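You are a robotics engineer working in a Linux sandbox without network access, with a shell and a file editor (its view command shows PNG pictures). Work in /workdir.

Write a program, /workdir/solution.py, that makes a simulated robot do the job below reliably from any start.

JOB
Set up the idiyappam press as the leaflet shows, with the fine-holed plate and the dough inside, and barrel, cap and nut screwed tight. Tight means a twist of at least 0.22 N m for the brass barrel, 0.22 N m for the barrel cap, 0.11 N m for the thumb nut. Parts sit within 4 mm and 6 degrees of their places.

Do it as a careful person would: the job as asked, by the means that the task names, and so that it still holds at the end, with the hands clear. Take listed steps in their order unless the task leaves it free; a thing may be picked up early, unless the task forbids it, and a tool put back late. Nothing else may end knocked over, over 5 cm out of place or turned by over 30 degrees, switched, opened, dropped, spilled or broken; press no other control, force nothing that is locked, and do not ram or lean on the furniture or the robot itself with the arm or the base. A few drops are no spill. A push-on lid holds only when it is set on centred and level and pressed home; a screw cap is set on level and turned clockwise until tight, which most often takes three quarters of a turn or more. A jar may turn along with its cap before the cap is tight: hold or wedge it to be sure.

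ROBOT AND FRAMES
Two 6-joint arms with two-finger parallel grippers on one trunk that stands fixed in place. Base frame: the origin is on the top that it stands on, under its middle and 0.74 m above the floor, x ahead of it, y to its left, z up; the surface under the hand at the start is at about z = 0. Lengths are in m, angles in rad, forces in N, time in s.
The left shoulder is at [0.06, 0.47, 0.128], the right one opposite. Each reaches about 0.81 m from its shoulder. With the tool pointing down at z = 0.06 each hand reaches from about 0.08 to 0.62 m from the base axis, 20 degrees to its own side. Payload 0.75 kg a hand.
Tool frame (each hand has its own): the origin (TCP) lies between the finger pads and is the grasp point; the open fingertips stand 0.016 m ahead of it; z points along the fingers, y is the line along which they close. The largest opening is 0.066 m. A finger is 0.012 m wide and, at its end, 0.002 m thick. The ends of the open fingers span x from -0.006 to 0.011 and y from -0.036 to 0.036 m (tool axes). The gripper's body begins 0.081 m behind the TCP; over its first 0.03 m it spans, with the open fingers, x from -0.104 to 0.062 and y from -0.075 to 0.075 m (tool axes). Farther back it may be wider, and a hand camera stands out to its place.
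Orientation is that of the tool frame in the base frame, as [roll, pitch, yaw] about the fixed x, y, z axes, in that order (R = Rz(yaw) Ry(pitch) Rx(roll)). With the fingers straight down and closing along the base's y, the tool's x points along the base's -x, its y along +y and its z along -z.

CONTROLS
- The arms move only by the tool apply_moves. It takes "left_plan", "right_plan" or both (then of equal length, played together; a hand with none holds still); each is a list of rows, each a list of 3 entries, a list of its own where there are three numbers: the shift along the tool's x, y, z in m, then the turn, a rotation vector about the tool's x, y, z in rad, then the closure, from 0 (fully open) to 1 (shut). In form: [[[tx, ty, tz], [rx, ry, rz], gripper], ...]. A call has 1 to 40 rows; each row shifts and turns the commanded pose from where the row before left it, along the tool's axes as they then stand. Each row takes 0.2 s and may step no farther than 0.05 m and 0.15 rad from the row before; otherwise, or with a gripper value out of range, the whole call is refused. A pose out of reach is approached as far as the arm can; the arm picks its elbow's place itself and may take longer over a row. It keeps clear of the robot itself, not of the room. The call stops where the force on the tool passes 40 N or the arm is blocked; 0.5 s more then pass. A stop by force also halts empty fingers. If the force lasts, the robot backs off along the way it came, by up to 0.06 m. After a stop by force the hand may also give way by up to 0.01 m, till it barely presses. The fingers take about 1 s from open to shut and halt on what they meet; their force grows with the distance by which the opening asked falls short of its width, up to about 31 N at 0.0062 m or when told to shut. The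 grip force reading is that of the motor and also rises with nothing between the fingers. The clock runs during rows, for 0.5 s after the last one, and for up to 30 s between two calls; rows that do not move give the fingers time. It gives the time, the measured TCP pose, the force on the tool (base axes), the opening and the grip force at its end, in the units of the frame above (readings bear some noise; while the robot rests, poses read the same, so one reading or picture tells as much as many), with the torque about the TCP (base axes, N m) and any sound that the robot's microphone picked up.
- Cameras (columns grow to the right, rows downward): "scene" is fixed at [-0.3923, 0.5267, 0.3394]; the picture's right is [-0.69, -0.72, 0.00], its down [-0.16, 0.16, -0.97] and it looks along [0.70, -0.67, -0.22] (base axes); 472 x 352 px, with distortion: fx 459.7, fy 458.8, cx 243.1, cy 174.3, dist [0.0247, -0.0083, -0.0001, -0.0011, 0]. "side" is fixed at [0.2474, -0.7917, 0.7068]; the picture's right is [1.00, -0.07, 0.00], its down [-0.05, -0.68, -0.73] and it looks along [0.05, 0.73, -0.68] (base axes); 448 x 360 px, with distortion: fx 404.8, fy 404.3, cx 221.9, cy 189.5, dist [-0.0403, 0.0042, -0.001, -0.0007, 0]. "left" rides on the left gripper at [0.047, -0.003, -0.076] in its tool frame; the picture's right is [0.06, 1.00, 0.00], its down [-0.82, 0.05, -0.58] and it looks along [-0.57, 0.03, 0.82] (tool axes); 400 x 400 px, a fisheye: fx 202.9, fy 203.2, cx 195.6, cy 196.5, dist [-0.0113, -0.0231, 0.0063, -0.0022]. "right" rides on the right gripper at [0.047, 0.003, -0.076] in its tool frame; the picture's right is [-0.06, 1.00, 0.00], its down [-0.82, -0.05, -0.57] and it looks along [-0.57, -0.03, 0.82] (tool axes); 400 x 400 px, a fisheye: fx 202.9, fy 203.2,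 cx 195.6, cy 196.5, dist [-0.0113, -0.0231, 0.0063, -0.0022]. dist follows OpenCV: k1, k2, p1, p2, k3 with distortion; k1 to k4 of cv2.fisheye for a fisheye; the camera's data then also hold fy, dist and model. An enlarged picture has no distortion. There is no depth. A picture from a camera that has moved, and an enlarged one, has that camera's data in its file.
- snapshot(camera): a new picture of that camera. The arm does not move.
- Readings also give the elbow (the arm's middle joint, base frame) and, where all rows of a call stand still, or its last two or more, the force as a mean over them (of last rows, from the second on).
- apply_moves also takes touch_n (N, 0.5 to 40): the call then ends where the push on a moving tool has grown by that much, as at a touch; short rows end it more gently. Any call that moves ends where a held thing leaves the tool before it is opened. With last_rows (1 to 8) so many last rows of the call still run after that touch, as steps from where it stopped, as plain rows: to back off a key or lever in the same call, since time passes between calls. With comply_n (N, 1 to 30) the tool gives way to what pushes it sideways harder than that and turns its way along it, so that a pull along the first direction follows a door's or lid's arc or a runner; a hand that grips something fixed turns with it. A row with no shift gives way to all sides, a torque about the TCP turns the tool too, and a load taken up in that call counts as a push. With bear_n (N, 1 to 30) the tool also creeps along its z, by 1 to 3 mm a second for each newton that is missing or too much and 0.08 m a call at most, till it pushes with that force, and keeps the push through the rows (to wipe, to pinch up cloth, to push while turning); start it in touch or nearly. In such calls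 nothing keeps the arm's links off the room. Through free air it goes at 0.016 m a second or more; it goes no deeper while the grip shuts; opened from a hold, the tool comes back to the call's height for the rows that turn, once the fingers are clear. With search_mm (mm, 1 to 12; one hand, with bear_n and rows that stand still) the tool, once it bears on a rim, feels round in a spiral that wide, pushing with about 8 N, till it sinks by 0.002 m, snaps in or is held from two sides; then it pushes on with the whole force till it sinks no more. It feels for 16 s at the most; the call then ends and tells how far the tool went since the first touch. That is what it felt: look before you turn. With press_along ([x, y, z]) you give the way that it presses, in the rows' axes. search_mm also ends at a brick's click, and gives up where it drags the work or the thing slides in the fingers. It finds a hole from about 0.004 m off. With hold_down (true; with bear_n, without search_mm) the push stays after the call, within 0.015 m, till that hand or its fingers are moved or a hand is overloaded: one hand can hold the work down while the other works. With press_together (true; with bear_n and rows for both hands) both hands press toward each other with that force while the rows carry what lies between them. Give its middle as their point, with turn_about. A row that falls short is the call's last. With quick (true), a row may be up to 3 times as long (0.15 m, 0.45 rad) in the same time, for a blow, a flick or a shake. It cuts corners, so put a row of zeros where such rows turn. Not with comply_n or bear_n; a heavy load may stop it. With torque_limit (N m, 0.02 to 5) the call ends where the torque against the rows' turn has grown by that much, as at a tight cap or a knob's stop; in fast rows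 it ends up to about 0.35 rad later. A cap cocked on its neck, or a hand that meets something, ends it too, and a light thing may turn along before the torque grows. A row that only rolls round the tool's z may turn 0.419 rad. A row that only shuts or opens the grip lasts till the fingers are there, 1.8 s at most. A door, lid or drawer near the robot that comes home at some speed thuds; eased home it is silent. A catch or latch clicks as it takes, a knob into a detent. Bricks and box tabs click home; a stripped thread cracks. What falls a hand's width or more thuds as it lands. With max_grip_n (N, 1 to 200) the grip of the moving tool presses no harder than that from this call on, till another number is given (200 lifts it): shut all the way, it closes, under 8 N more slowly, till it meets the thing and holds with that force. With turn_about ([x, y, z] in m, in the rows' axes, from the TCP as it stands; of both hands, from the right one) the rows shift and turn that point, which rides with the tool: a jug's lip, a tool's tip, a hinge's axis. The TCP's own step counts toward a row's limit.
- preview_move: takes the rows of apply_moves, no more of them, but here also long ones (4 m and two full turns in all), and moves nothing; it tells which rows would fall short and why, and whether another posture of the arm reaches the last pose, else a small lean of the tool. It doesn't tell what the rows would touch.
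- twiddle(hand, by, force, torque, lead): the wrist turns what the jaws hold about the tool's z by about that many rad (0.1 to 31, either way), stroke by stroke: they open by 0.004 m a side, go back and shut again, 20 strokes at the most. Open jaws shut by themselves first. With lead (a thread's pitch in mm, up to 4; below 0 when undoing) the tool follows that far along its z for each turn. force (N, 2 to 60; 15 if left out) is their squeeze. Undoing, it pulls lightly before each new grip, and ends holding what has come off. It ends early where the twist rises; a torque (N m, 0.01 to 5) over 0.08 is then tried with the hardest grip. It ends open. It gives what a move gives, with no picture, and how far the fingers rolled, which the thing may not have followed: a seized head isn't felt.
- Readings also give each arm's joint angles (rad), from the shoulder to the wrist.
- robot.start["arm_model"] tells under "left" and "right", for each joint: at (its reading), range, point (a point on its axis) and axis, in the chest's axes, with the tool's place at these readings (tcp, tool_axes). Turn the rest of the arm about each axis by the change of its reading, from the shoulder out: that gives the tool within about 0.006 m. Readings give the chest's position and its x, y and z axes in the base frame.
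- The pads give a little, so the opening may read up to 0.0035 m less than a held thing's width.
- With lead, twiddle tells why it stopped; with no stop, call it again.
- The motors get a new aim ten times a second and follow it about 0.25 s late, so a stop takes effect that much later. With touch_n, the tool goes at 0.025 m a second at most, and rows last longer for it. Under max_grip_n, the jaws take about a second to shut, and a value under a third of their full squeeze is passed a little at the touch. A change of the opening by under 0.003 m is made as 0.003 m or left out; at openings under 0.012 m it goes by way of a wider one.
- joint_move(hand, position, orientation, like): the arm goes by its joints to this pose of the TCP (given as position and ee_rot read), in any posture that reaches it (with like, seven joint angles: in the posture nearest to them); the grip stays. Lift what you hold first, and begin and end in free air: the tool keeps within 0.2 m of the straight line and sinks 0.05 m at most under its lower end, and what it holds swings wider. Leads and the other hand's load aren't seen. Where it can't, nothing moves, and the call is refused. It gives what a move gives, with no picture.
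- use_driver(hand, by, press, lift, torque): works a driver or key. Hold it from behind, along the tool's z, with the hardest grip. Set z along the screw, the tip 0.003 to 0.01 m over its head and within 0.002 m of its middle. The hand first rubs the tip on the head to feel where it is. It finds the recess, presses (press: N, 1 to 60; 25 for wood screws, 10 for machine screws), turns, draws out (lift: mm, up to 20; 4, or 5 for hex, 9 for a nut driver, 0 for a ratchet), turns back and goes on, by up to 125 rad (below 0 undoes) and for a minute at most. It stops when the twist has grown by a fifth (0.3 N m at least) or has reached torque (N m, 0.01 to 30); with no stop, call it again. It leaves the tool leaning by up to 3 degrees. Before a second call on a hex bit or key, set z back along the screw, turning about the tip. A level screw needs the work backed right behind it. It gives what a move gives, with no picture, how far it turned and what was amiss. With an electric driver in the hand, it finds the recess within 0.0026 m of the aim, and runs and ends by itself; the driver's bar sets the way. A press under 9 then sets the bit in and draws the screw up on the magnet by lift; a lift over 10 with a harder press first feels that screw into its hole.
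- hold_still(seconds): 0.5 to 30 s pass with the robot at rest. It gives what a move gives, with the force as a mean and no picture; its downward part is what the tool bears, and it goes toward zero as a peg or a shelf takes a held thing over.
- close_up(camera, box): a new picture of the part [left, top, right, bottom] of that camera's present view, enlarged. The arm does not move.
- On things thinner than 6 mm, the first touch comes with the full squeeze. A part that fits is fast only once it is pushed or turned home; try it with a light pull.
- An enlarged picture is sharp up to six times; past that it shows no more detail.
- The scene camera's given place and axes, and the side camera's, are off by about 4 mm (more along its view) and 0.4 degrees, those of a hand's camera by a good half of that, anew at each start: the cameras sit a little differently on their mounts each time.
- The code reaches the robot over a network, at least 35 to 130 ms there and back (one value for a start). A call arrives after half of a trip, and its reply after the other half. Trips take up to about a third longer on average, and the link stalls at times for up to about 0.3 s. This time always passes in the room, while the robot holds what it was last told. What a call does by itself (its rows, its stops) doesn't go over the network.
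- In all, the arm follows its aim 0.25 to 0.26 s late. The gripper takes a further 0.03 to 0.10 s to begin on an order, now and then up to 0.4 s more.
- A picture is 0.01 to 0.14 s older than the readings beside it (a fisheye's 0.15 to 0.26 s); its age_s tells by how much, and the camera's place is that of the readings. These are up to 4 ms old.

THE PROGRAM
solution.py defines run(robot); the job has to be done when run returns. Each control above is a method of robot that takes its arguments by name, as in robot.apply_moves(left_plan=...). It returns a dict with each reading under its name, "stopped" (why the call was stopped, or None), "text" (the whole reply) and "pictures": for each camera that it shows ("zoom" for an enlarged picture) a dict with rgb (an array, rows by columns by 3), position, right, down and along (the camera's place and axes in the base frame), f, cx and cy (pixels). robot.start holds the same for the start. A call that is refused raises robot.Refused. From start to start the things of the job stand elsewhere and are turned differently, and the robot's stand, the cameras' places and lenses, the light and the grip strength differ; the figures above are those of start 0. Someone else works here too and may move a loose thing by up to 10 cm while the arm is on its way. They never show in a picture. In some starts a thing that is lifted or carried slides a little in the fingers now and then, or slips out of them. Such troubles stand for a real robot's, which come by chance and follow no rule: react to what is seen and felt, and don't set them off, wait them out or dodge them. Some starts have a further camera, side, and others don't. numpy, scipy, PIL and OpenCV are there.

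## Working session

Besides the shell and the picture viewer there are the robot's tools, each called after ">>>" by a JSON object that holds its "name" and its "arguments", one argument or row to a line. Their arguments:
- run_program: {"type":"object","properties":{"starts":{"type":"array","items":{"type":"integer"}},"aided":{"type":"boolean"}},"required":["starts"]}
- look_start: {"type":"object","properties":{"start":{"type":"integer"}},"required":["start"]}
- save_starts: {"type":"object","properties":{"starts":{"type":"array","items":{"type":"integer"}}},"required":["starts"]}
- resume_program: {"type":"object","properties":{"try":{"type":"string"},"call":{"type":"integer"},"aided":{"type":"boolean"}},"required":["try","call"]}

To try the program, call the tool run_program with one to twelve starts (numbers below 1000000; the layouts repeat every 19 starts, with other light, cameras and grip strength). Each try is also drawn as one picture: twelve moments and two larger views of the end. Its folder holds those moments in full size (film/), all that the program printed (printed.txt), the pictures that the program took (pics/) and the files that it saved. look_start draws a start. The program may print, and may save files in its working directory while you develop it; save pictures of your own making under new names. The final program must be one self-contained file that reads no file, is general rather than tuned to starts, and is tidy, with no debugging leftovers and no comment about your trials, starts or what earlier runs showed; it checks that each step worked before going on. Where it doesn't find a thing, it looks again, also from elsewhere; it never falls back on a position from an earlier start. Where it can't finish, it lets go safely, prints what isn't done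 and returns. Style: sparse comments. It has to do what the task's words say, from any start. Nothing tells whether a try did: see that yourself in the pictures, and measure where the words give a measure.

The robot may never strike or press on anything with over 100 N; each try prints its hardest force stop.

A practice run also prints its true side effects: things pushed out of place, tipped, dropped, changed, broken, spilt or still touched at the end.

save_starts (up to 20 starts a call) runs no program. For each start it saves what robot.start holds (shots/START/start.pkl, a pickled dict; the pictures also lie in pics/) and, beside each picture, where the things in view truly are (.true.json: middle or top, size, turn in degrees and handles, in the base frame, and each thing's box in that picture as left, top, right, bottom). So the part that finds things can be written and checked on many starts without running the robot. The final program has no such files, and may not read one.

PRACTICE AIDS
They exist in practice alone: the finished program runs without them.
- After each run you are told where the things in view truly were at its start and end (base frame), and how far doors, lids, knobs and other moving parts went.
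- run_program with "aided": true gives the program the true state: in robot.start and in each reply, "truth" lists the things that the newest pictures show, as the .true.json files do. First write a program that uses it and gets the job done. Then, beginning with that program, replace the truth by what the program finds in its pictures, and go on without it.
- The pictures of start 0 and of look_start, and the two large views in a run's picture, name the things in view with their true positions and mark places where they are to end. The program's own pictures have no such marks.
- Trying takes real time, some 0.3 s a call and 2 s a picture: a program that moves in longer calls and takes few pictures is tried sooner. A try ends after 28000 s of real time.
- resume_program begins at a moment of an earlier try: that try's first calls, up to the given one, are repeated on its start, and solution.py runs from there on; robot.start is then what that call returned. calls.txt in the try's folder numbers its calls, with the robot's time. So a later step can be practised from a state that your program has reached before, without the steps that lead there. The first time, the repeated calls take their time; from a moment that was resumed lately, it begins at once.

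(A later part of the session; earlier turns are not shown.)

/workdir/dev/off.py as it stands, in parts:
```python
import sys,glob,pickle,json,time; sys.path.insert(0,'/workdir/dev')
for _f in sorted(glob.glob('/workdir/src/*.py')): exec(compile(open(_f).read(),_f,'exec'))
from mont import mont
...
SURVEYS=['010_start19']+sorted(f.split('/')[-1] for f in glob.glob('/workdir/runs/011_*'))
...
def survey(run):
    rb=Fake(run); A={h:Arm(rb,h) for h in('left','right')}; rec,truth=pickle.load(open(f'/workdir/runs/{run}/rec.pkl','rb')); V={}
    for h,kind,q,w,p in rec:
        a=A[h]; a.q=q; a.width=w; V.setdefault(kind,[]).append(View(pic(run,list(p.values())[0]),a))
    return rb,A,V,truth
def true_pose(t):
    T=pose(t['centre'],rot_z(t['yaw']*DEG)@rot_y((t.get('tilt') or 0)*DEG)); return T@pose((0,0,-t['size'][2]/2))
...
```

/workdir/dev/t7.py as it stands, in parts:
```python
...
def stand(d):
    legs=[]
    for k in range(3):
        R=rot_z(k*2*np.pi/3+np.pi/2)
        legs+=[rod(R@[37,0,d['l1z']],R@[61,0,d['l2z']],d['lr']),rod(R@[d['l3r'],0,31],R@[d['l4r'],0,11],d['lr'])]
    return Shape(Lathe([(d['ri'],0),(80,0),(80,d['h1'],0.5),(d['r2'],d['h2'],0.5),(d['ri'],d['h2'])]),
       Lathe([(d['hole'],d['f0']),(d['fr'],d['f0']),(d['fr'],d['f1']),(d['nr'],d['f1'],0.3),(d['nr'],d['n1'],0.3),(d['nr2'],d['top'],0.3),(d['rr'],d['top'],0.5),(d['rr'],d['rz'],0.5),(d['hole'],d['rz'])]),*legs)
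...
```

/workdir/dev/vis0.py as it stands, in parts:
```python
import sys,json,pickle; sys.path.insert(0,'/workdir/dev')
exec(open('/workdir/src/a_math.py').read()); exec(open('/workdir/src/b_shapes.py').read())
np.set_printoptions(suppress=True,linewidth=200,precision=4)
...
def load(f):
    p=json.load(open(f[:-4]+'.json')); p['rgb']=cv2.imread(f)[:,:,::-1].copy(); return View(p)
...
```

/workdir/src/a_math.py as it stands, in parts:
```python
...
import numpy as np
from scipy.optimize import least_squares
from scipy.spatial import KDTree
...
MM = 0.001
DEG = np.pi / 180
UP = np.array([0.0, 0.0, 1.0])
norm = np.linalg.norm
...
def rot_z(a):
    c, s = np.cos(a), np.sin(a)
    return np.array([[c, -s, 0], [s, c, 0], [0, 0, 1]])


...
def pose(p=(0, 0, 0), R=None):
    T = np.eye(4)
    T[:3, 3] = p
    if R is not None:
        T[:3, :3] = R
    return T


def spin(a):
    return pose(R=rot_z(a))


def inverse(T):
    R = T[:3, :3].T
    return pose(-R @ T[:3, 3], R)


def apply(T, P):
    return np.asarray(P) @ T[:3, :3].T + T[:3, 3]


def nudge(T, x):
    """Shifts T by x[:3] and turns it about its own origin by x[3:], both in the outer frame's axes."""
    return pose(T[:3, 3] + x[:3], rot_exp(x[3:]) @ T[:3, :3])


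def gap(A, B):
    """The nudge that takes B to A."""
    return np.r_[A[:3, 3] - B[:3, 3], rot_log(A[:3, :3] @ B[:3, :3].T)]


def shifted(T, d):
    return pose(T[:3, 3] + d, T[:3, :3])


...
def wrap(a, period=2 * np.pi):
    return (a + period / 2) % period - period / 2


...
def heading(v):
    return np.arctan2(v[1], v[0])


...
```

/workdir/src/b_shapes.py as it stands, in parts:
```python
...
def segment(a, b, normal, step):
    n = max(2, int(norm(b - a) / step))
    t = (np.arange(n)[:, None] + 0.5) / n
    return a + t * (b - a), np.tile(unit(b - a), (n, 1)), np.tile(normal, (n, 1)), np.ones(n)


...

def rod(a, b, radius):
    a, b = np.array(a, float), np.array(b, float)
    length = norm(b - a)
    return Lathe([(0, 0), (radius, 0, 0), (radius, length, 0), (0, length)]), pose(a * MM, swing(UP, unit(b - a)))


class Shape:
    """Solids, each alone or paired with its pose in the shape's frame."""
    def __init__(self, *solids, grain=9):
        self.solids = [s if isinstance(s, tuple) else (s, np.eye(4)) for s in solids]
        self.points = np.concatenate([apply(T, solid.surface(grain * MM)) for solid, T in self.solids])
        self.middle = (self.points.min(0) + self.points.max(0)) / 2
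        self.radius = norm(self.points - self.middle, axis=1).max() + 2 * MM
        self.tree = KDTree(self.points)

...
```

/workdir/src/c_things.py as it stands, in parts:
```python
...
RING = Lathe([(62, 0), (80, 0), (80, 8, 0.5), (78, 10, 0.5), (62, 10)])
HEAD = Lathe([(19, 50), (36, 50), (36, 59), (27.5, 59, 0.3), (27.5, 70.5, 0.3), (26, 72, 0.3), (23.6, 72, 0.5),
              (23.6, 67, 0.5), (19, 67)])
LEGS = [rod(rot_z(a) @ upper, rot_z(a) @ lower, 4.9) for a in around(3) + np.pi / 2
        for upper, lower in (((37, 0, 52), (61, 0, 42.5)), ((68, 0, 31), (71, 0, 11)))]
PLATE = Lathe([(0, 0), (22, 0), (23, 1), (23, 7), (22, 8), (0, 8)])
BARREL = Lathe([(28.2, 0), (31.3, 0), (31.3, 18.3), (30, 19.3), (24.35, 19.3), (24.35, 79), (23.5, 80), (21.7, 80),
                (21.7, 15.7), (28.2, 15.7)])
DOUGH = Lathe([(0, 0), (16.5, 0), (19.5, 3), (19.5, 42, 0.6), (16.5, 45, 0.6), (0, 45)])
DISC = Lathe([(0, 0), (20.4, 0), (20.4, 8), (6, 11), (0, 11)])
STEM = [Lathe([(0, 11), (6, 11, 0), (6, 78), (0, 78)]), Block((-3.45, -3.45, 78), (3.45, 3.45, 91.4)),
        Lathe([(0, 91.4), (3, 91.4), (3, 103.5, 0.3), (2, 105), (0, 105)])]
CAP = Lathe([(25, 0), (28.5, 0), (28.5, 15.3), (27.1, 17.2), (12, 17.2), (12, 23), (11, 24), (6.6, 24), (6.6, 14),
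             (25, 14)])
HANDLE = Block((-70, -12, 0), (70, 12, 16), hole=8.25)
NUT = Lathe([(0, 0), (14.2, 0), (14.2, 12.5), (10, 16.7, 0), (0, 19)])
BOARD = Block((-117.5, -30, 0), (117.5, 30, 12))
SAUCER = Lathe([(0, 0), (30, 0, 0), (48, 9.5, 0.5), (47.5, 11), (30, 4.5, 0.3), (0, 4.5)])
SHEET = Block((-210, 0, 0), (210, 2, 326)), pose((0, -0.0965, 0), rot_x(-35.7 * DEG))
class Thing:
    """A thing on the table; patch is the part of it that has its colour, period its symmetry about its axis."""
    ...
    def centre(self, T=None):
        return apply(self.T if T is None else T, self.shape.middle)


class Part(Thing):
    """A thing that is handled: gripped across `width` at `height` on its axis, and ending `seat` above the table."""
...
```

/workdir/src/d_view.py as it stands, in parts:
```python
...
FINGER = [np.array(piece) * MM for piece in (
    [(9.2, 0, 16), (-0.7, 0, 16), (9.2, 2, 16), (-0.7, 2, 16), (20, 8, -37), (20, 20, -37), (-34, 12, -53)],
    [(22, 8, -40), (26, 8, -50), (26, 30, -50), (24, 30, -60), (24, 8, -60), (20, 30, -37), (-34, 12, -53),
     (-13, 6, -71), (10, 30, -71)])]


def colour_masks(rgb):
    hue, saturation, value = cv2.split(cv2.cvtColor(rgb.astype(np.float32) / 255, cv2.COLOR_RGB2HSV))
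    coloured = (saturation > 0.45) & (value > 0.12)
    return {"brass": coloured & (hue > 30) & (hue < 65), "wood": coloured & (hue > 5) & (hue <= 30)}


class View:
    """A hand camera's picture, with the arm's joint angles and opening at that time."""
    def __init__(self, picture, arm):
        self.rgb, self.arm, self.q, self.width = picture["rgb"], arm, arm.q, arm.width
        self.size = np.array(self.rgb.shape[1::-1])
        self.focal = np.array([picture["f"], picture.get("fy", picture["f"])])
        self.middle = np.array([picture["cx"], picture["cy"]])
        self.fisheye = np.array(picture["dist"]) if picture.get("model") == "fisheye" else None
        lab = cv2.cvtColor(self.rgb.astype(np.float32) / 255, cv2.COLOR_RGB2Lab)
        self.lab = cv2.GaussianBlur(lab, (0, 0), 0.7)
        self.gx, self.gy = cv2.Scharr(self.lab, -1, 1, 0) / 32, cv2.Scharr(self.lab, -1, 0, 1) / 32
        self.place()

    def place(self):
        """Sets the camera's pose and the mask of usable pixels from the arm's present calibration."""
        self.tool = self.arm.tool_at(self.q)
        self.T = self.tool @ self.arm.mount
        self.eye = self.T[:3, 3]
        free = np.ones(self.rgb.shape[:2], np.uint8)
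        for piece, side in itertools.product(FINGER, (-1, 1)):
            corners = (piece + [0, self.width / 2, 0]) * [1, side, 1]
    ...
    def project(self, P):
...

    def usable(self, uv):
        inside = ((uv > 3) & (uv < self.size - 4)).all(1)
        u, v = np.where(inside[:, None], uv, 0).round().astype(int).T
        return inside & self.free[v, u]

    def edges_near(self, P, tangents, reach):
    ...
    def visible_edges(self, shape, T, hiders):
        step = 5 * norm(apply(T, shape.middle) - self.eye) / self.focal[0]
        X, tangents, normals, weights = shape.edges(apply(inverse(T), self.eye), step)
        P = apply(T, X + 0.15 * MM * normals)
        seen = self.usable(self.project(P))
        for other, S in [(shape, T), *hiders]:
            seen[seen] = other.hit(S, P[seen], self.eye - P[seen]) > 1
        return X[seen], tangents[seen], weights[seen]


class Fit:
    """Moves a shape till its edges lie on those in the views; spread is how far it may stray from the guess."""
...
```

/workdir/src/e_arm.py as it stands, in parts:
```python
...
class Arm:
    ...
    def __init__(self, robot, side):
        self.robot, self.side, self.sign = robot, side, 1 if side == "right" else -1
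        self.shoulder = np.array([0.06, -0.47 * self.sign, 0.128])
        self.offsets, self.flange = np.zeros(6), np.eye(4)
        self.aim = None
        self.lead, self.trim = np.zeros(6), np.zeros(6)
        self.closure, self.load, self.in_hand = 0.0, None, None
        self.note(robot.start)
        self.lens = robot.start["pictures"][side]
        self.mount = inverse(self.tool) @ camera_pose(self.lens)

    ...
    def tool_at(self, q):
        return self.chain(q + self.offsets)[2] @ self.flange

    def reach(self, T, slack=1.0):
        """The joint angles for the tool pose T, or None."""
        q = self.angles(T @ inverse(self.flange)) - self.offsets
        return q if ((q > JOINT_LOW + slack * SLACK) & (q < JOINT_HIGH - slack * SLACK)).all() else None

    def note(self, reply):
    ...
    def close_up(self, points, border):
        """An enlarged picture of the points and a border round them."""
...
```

View /tmp/m.png

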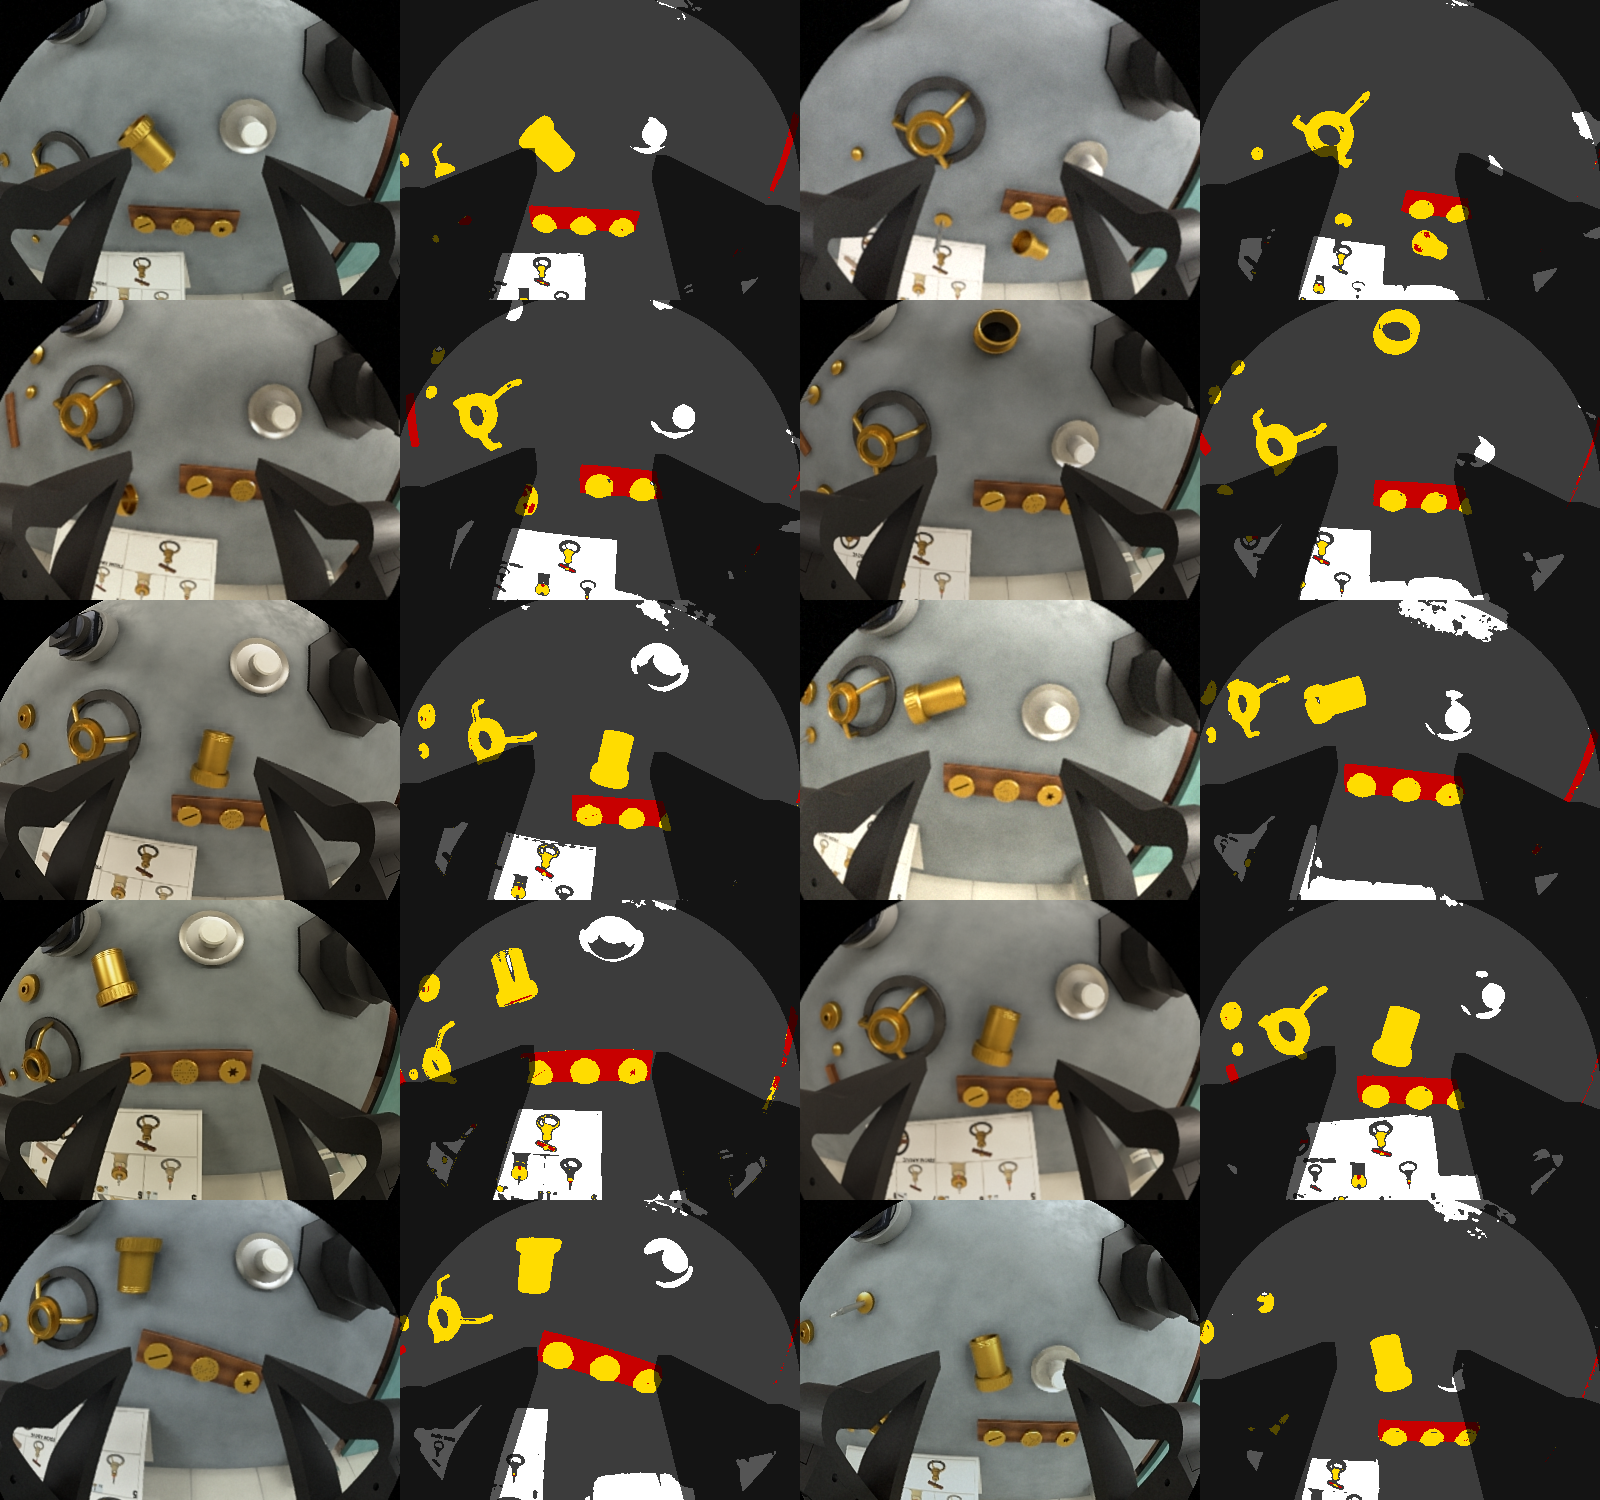

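```bash
cd /workdir && python3 - <<'E'
def sub(p,a,b,n=1):
    p='/workdir/src/'+p; s=open(p).read(); assert a in s,(p,a); open(p,'w').write(s.replace(a,b) if n==0 else s.replace(a,b,n))
sub('a_math.py','from scipy.optimize import least_squares','from scipy.optimize import differential_evolution, least_squares')
sub('b_shapes.py','''        self.points = np.concatenate([apply(T, solid.surface(grain * MM)) for solid, T in self.solids])
''','''        self.pieces = [apply(T, solid.surface(grain * MM)) for solid, T in self.solids]
        self.points = np.concatenate(self.pieces)
''')
sub('b_shapes.py','''def rod(a, b, radius):''','''class Wire:
    """Bare edges from corner to corner."""

    def __init__(self, corners):
        self.corners = np.array(corners) * MM

    def surface(self, step):
        return self.corners

    def edges(self, eye, step):
        return [segment(a, b, UP, step) for a, b in zip(self.corners, self.corners[1:])]

    def hit(self, O, V):
        return np.full(len(O), np.inf)


def rod(a, b, radius):''')
sub('e_arm.py','self.offsets, self.flange = np.zeros(6), np.eye(4)','self.offsets = np.zeros(6)')
sub('e_arm.py',' @ self.flange','')
sub('e_arm.py','self.angles(T @ inverse(self.flange))','self.angles(T)')
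sub('d_view.py','''    [(9.2, 0, 16), (-0.7, 0, 16), (9.2, 2, 16), (-0.7, 2, 16), (20, 8, -37), (20, 20, -37), (-34, 12, -53)],
    [(22, 8, -40), (26, 8, -50), (26, 30, -50), (24, 30, -60), (24, 8, -60), (20, 30, -37), (-34, 12, -53),
     (-13, 6, -71), (10, 30, -71)])]
''','''    [(8.5, 0, 16), (-1.3, 0, 16), (8.5, 2, 16), (-1.3, 2, 16), (19.5, 6, -37), (19.5, 25, -37), (-27, 7, -55)],
    [(22, 7, -40), (26, 7, -50), (26, 32, -50), (24, 32, -60), (24, 7, -60), (20, 32, -37), (-27, 7, -55),
     (-13, 6, -71), (10, 32, -71)])]
FINGERTIP = np.array([(-10.6, 2.46, -10), (-1.29, -0.15, 15.62), (8.52, -0.06, 15.87), (8.37, 1.53, 16.29),
                      (13.7, 12.9, -10)])
''')
sub('d_view.py','''def colour_masks(rgb):
    hue, saturation, value = cv2.split(cv2.cvtColor(rgb.astype(np.float32) / 255, cv2.COLOR_RGB2HSV))
    coloured = (saturation > 0.45) & (value > 0.12)
    return {"brass": coloured & (hue > 30) & (hue < 65), "wood": coloured & (hue > 5) & (hue <= 30)}


''','')
sub('d_view.py','''        self.place()

''','''        self.place()
        hue, saturation, value = cv2.split(cv2.cvtColor(self.rgb.astype(np.float32) / 255, cv2.COLOR_RGB2HSV))
        warm = (saturation > 0.45) & (value > 0.1) & (hue > 5) & (hue < 65)
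        light = self.lab[..., 0]
        table = np.percentile(light[self.free], 40) if self.free.any() else 0
        self.colours = {"brass": warm & (hue > 30), "wood": warm & (hue <= 30), "warm": warm,
                        "pale": (light > table + 14) & (saturation < 0.3)}

''')
sub('d_view.py','''    def usable(self, uv):
        inside = ((uv > 3) & (uv < self.size - 4)).all(1)
        u, v = np.where(inside[:, None], uv, 0).round().astype(int).T
        return inside & self.free[v, u]
''','''    def at_height(self, uv, z):
        rays = self.rays(np.reshape(uv, (-1, 2)))
        return self.eye + rays * (z - self.eye[2]) / np.minimum(rays[:, 2:], -1e-3)

    def sample(self, mask, uv):
        inside = ((uv > 3) & (uv < self.size - 4)).all(1)
        u, v = np.where(inside[:, None], uv, 0).round().astype(int).T
        return inside & mask[v, u]
''')
sub('d_view.py','self.usable(self.project(P))','self.sample(self.free, self.project(P))')
E
cat > src/g_find.py <<'E'


# ---------------------------------------------------------------- finding things

ON_TABLE = [0.01, 0.01, 0.001, 0.008, 0.008, 0.3]
ROUGHLY = [0.02, 0.02, 0.02, 0.1, 0.1, 0.3]
WIDE = (12, 8, 5, 3, 1.5, 1, 0.8)


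def overlap(view, thing, T):
    """How well the thing at T covers its colour in the view (None if out of sight), and a better T."""
    pieces = [view.project(apply(T, P)) for P in thing.patch.pieces]
    uv, middle = np.concatenate(pieces), apply(T, thing.patch.middle)
    if view.sample(view.free, uv).mean() < 0.55:
        return None, T
    pad = int(0.012 * view.focal[0] / norm(middle - view.eye)) + 1
    low, high = np.clip(uv.min(0) - pad, 0, None).astype(int), np.clip(uv.max(0) + pad, 0, view.size).astype(int)
    window = np.s_[low[1]:high[1], low[0]:high[0]]
    free = view.free[window]
    drawn = np.zeros(free.shape, np.uint8)
    for piece in pieces:
        cv2.fillConvexPoly(drawn, cv2.convexHull(np.clip((piece - low) * 8, -3e4, 3e4).astype(np.int32)), 1, shift=3)
    seen = view.colours[thing.colour][window] & free & (cv2.dilate(drawn, np.ones((2 * pad + 1,) * 2)) > 0)
    drawn = (drawn > 0) & free
    if not seen.any() or not drawn.any():
        return 0.0, T
    step = (np.argwhere(seen).mean(0) - np.argwhere(drawn).mean(0))[::-1]
    shift = view.at_height(view.project(middle[None]) + step, middle[2])[0] - middle
    return (seen & drawn).sum() / (seen | drawn).sum(), shifted(T, shift)


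def match(views, thing, T):
    scores = [s for s in (overlap(view, thing, T)[0] for view in views) if s is not None]
    return sum(scores) / (len(scores) + 0.2)


def turned(thing, T, angle):
    middle = pose(thing.centre(T))
    return middle @ spin(angle) @ inverse(middle) @ T


def is_round(thing, T):
    return not thing.period and abs(T[2, 2]) > 0.99


def align(view, thing, T):
    """T shifted and turned on the table to cover the thing's colour."""
    for angle in (0.2, 0.1, 0.05):
        options = [T] if is_round(thing, T) else [turned(thing, T, a) for a in (0, -angle, angle)]
        T = max((overlap(view, thing, S) for S in options), key=lambda result: result[0] or 0)[1]
    return T


def blobs(view, colour):
    """Middles and areas of the patches of a colour; thin ones are left out of the pale."""
    mask = (view.colours[colour] & view.free).astype(np.uint8)
    kernel = np.ones((1 + 2 * int(view.focal[0] / 100),) * 2, np.uint8)
    mask = cv2.morphologyEx(mask, cv2.MORPH_OPEN if colour == "pale" else cv2.MORPH_CLOSE, kernel)
    _, _, stats, middles = cv2.connectedComponentsWithStats(mask)
    return [(uv, area) for uv, area in zip(middles[1:], stats[1:, 4]) if area > 25]


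def guesses(view, thing, allowed):
    for (uv, area), rest in itertools.product(blobs(view, thing.colour), thing.rests):
        middle = apply(rest, thing.patch.middle)
        spot = view.at_height(uv, middle[2])[0]
        extent = np.sqrt(area) * norm(spot - view.eye) / view.focal[0]
        if allowed(spot) and 0.35 < extent / thing.patch.radius < 3:
            period = thing.period if thing.period and rest[2, 2] > 0.99 else 2 * np.pi
            angles = [0] if is_round(thing, rest) else np.arange(0, period - 0.01, 0.45)
            options = [pose(spot) @ spin(a) @ pose(-middle) @ rest for a in angles]
            scored = sorted(((overlap(view, thing, T)[0] or 0, i) for i, T in enumerate(options)), reverse=True)
            yield from (align(view, thing, options[i]) for score, i in scored[:2] if score > 0.25)


def alike(thing, A, B):
    turn = abs(wrap(heading(A[:, 0]) - heading(B[:, 0]), thing.period or 2 * np.pi))
    return norm(A[:3, 3] - B[:3, 3]) < 0.008 and A[:3, 2] @ B[:3, 2] > 0.95 and (turn < 0.3 or is_round(thing, A))


def candidates(views, thing, allowed, hiders=(), spread=ON_TABLE):
    """The likeliest poses of the thing, best first, each with a score of colour and edges."""
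    scored = [(match(views, thing, T), T) for view in views for T in guesses(view, thing, allowed)]
    distinct = []
    for score, T in sorted(scored, key=lambda item: -item[0]):
        if score > 0.25 and len(distinct) < 5 and not any(alike(thing, T, S) for S in distinct):
            distinct.append(T)
    found = []
    for T in distinct:
        near = sorted(views, key=lambda view: -(overlap(view, thing, T)[0] or 0))[:4]
        blurs = WIDE[4 - min(int(near[0].focal[0] / 100), 4):]
        fit = Fit(near, thing.shape, T, spread, hiders, blurs)
        found.append(((match(views, thing, fit.T) + fit.quality) / 2, fit.T))
    return sorted(found, key=lambda item: -item[0])


def find_leaflet(views, leaflet):
    """The pose at which the sheet is pale and what lies round its lower part is not."""
    face = [(x, 0, z) for x in np.linspace(-0.2, 0.2, 9) for z in (0.008, 0.03, 0.08, 0.14, 0.2)]
    sides = [(x, 0, z) for x in (-0.25, -0.22, 0.22, 0.25) for z in (0.01, 0.04, 0.07, 0.1)]
    front = [(x, y, 0) for x in np.linspace(-0.2, 0.2, 9) for y in (-0.105, -0.125)]
    points = np.r_[apply(SHEET[1], face + sides), front]
    sign = np.r_[np.ones(len(face)), np.full(len(sides) + len(front), -1.2)]

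    def place(x):
        return pose((x[0], x[1], 0), rot_z(x[2]))

    def cost(x):
        P, seen, pale = apply(place(x), points), 0.3, 0
        for view in views:
            uv = view.project(P)
            free = view.sample(view.free, uv)
            seen, pale = seen + free, pale + free * (view.sample(view.colours["pale"], uv) - 0.5)
        return -(pale / seen) @ sign / len(sign)

    best = differential_evolution(cost, [(0.35, 0.85), (-0.45, 0.45), (-2.0, -1.15)], seed=0, polish=False, tol=0.02)
    if best.fun < -0.2:
        leaflet.T = Fit(views, leaflet.shape, place(best.x), ON_TABLE, blurs=(3, 2, 1)).T


def hole_count(view, T):
    """How many separate holes show in the face of a plate at T."""
    x, y = np.mgrid[-0.02:0.02:160j, -0.02:0.02:160j]
    top = 8 * MM if T[:3, 2] @ (view.eye - T[:3, 3]) > 0 else 0
    uv = view.project(apply(T, np.c_[x.ravel(), y.ravel(), np.full(x.size, top)]))
    face = cv2.remap(view.lab[..., 0], uv.reshape(160, 160, 2).astype(np.float32), None, cv2.INTER_LINEAR)
    ground = cv2.morphologyEx(face, cv2.MORPH_CLOSE, np.ones((15, 15)))
    dark = (face < 0.86 * ground) & (np.hypot(x, y) < 0.02)
    areas = cv2.connectedComponentsWithStats(dark.astype(np.uint8))[2][1:, 4]
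    return int(((areas > 6) & (areas < 150)).sum())


def calibrate_mount(arm):
    """Finds where the camera sits on the hand from the open fingertips."""
    tips = Shape(*(Wire((FINGERTIP + [0, arm.width / 2 / MM, 0]) * [1, side, 1]) for side in (-1, 1)))
    view = arm.close_up(apply(arm.tool, tips.points), 0.006)
    view.free[:] = True
    spread = [0.003] * 3 + [0.002] * 3
    fits = [Fit([view], tips, arm.tool @ pose((x, y, 0)), spread, blurs=WIDE)
            for x, y in itertools.product((-0.003, 0, 0.003), repeat=2)]
    best = max(fits, key=lambda fit: fit.quality)
    if best.quality > 0.6:
        arm.mount = inverse(best.T) @ view.T
    return best.quality > 0.6


def calibrate_joints(arms, sights, stand):
    """Fits the arms' joint offsets to sights (view, fit) of the stand; gives its pose and each sight's miss."""
    mounts = {arm: arm.mount for arm in arms}
    spread = np.tile([0.02, 0.006, 0.006, 0.045, 0.02, 0.05] + [0.0003] * 3 + [0.003] * 3, len(arms))
    floor = np.diag([0.0003 ** 2] * 3 + [0.002 ** 2] * 3)
    weights = [np.linalg.inv(np.linalg.cholesky(4 * np.linalg.inv(fit.information + np.eye(6)) + floor))
               for _, fit in sights]
    seen = [inverse(view.T) @ fit.T for view, fit in sights]

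    def settle(x):
        for arm, y in zip(arms, x[3:].reshape(-1, 12)):
            arm.offsets, arm.mount = y[:6], nudge(mounts[arm], y[6:])
        T = pose((x[0], x[1], 0), rot_z(x[2]))
        return T, [gap(view.arm.tool_at(view.q) @ view.arm.mount @ S, T) for (view, _), S in zip(sights, seen)]

    def residuals(x):
        return np.concatenate([W @ miss for W, miss in zip(weights, settle(x)[1])] + [x[3:] / spread])

    start = np.r_[stand[:2, 3], heading(stand[:, 0]), np.concatenate([np.r_[a.offsets, np.zeros(6)] for a in arms])]
    T, misses = settle(least_squares(residuals, start, loss="soft_l1", x_scale=0.01).x)
    for arm in arms:
        arm.note(arm.reply)
    return T, norm(np.array(misses)[:, :3], axis=1)
E
cat >> src/c_things.py <<'E'


class Kit:
    """Everything on the table. The parts are listed in the order in which they go on."""

    def __init__(self):
        self.stand = Part("stand", "brass", [HEAD, *LEGS], [RING], seat=0, width=55, height=66.5, tips=61.5,
                          period=2 * np.pi / 3)
        self.plate = Part("fine-holed plate", "brass", [PLATE], seat=67, width=46, height=6, tips=3.5)
        self.barrel = Part("barrel", "brass", [BARREL], seat=59.3, width=48.7, height=65, tips=55, screwed=True,
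                           tilts=(96.8, 180))
        self.dough = Part("dough", "pale", [DOUGH], seat=75, width=39, height=38, tips=33, squeeze=4, tilts=(90,))
        self.plunger = Part("plunger", "brass", [DISC], STEM, seat=120, width=12, height=66, tips=58,
                            period=np.pi / 2, tilts=(100.5,))
        self.cap = Part("cap", "brass", [CAP], seat=125.3, width=57, height=11.5, tips=7, screwed=True,
                        tilts=(90, 180))
        self.handle = Part("handle", "wood", [HANDLE], seat=198, width=24, height=9, tips=4, period=np.pi)
        self.nut = Part("nut", "brass", [NUT], seat=214, width=28.4, height=8, tips=3.5, screwed=True,
                        tilts=(90, 180))
        self.parts = [self.plate, self.barrel, self.dough, self.plunger, self.cap, self.handle, self.nut]
        self.leaflet = Thing("leaflet", "pale", [SHEET], grain=16)
        self.rest = Thing("plate rest", "warm", [BOARD], period=np.pi)
        self.saucer = Thing("saucer", "pale", [SAUCER])
        self.spares = [Thing("spare plate", "brass", [PLATE]) for _ in range(2)]
        self.things = [self.stand, *self.parts, self.leaflet, self.rest, self.saucer, *self.spares]
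E
cat > dev/t17.py <<'E'
exec(open('/workdir/dev/off.py').read())
cal=pickle.load(open('/workdir/dev/cal011.pkl','rb')); ims=[]
NM=dict(stand='press stand',rest='plate rest',barrel='brass barrel',cap='barrel cap',plunger='brass plunger',nut='thumb nut',handle='cross handle',dough='dough roll')
for run in SURVEYS[int(sys.argv[1])::2]:
    rb,A,V,truth=survey(run); K=Kit(); t0=time.time()
    for h,a in A.items(): a.offsets,a.mount,M0=cal[run,h]
    vs=V['survey']
    for v in vs: v.place()
    find_leaflet(vs,K.leaflet); out=run[4:]+' '
    if 'leaflet' in truth: out+='leaflet %s '%(None if K.leaflet.T is None else (gap(K.leaflet.T,true_pose(truth['leaflet']))[[0,1,5]]*[1e3,1e3,57]).round())
    def allowed(p):
        l=apply(inverse(K.leaflet.T),p)
        return p[0]>-0.08 and abs(p[1])<0.62 and l[1]<0.1 and not(abs(l[0])<0.23 and l[1]>-0.1) and all(norm(p[:2]-t.centre()[:2])>0.02 for t in K.things if t.T is not None) and (K.rest.T is None or (np.abs(apply(inverse(K.rest.T),p)[:2])>[0.125,0.04]).any())
    for k,n in NM.items():
        th=getattr(K,k); c=candidates(vs,th,allowed,[(t.shape,t.T) for t in K.things if t.T is not None])
        if not c: out+=f'\n   {k} NONE'; continue
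        th.T=c[0][1]; W=true_pose(truth[n]); e=norm(th.centre()-th.centre(W))*1e3; ang=np.arccos(np.clip(th.T[:3,2]@W[:3,2],-1,1))/DEG
        other=[s for s,T in c if norm(th.centre(T)-th.centre())>0.02]
        out+=f'| {k} {c[0][0]:.2f}/{(other+[0])[0]:.2f} {e:.0f}mm'+(f' ANG{ang:.0f}' if ang>5 else '')+(' YAW%.0f'%y if th.period and abs(y:=wrap(heading(th.T[:,0])-heading(W[:,0]),th.period)/DEG)>4 and k!='plunger' else '')
    print(out,round(time.time()-t0),'s')
E
(python3 dev/t17.py 0 & python3 dev/t17.py 1; wait) 2>&1 | tail -30
```

```text
start19 leaflet [-1. -4. -1.] | stand 0.72/0.32 1mm| rest 0.72/0.31 2mm| barrel 0.73/0.00 1mm| cap 0.79/0.45 3mm| plunger 0.70/0.31 2mm| nut 0.70/0.00 2mm| handle 0.77/0.00 3mm| dough 0.49/0.36 438mm ANG90 4 s
start22 leaflet [ 2. -4.  0.] | stand 0.71/0.28 2mm| rest 0.77/0.33 6mm| barrel 0.73/0.43 4mm| cap 0.73/0.36 6mm| plunger 0.69/0.47 1mm| nut 0.77/0.00 1mm| handle 0.71/0.00 3mm| dough 0.44/0.41 20mm ANG90 4 s
start24 leaflet [5. 2. 0.] | stand 0.72/0.00 7mm| rest 0.78/0.34 5mm| barrel 0.69/0.54 6mm| cap 0.74/0.31 7mm| plunger 0.67/0.39 7mm| nut 0.76/0.00 8mm| handle 0.75/0.00 6mm| dough 0.34/0.34 234mm ANG90 4 s
start29 leaflet [-0. -0.  1.] | stand 0.72/0.29 1mm| rest 0.76/0.29 3mm| barrel 0.71/0.48 2mm| cap 0.78/0.30 2mm| plunger 0.64/0.56 2mm| nut 0.79/0.00 4mm| handle 0.77/0.00 3mm| dough 0.43/0.35 16mm ANG90 4 s
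start34 leaflet [-3.  1. -0.] | stand 0.69/0.00 3mm| rest 0.76/0.25 6mm| barrel 0.71/0.50 4mm| cap 0.75/0.42 2mm| plunger 0.67/0.32 3mm| nut 0.68/0.40 1mm| handle 0.71/0.00 4mm| dough 0.40/0.31 97mm ANG90 4 s
start20 leaflet [ 1. -1. -1.] | stand 0.68/0.00 3mm| rest 0.72/0.33 4mm| barrel 0.62/0.38 2mm| cap 0.74/0.44 5mm| plunger 0.57/0.36 1mm| nut 0.67/0.00 5mm| handle 0.69/0.00 7mm| dough 0.40/0.35 253mm ANG90 4 s
start23 leaflet [-3.  0. -0.] | stand 0.72/0.28 5mm| rest 0.75/0.00 8mm| barrel 0.66/0.39 5mm| cap 0.78/0.39 2mm| plunger 0.70/0.38 3mm| nut 0.72/0.00 2mm| handle 0.69/0.00 2mm| dough 0.42/0.19 18mm ANG90 4 s
start26 leaflet [244. 411.   4.] | stand 0.71/0.33 2mm| rest 0.75/0.29 6mm| barrel 0.65/0.60 3mm| cap 0.76/0.41 1mm| plunger 0.69/0.19 2mm| nut 0.74/0.18 4mm| handle 0.74/0.00 4mm| dough 0.41/0.39 568mm ANG90 4 s
start30 leaflet [-0.  1.  0.] | stand 0.71/0.00 1mm| rest 0.76/0.33 5mm| barrel 0.70/0.00 2mm| cap 0.78/0.48 2mm| plunger 0.63/0.46 1mm| nut 0.77/0.41 2mm| handle 0.74/0.32 3mm| dough 0.35/0.00 150mm ANG90 4 s
start37 leaflet [-1.  0. -1.] | stand 0.72/0.29 1mm| rest 0.73/0.30 5mm| barrel 0.66/0.00 4mm| cap 0.76/0.00 2mm| plunger 0.65/0.34 2mm| nut 0.76/0.00 1mm| handle 0.72/0.00 3mm| dough 0.41/0.39 347mm ANG90 4 s
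```

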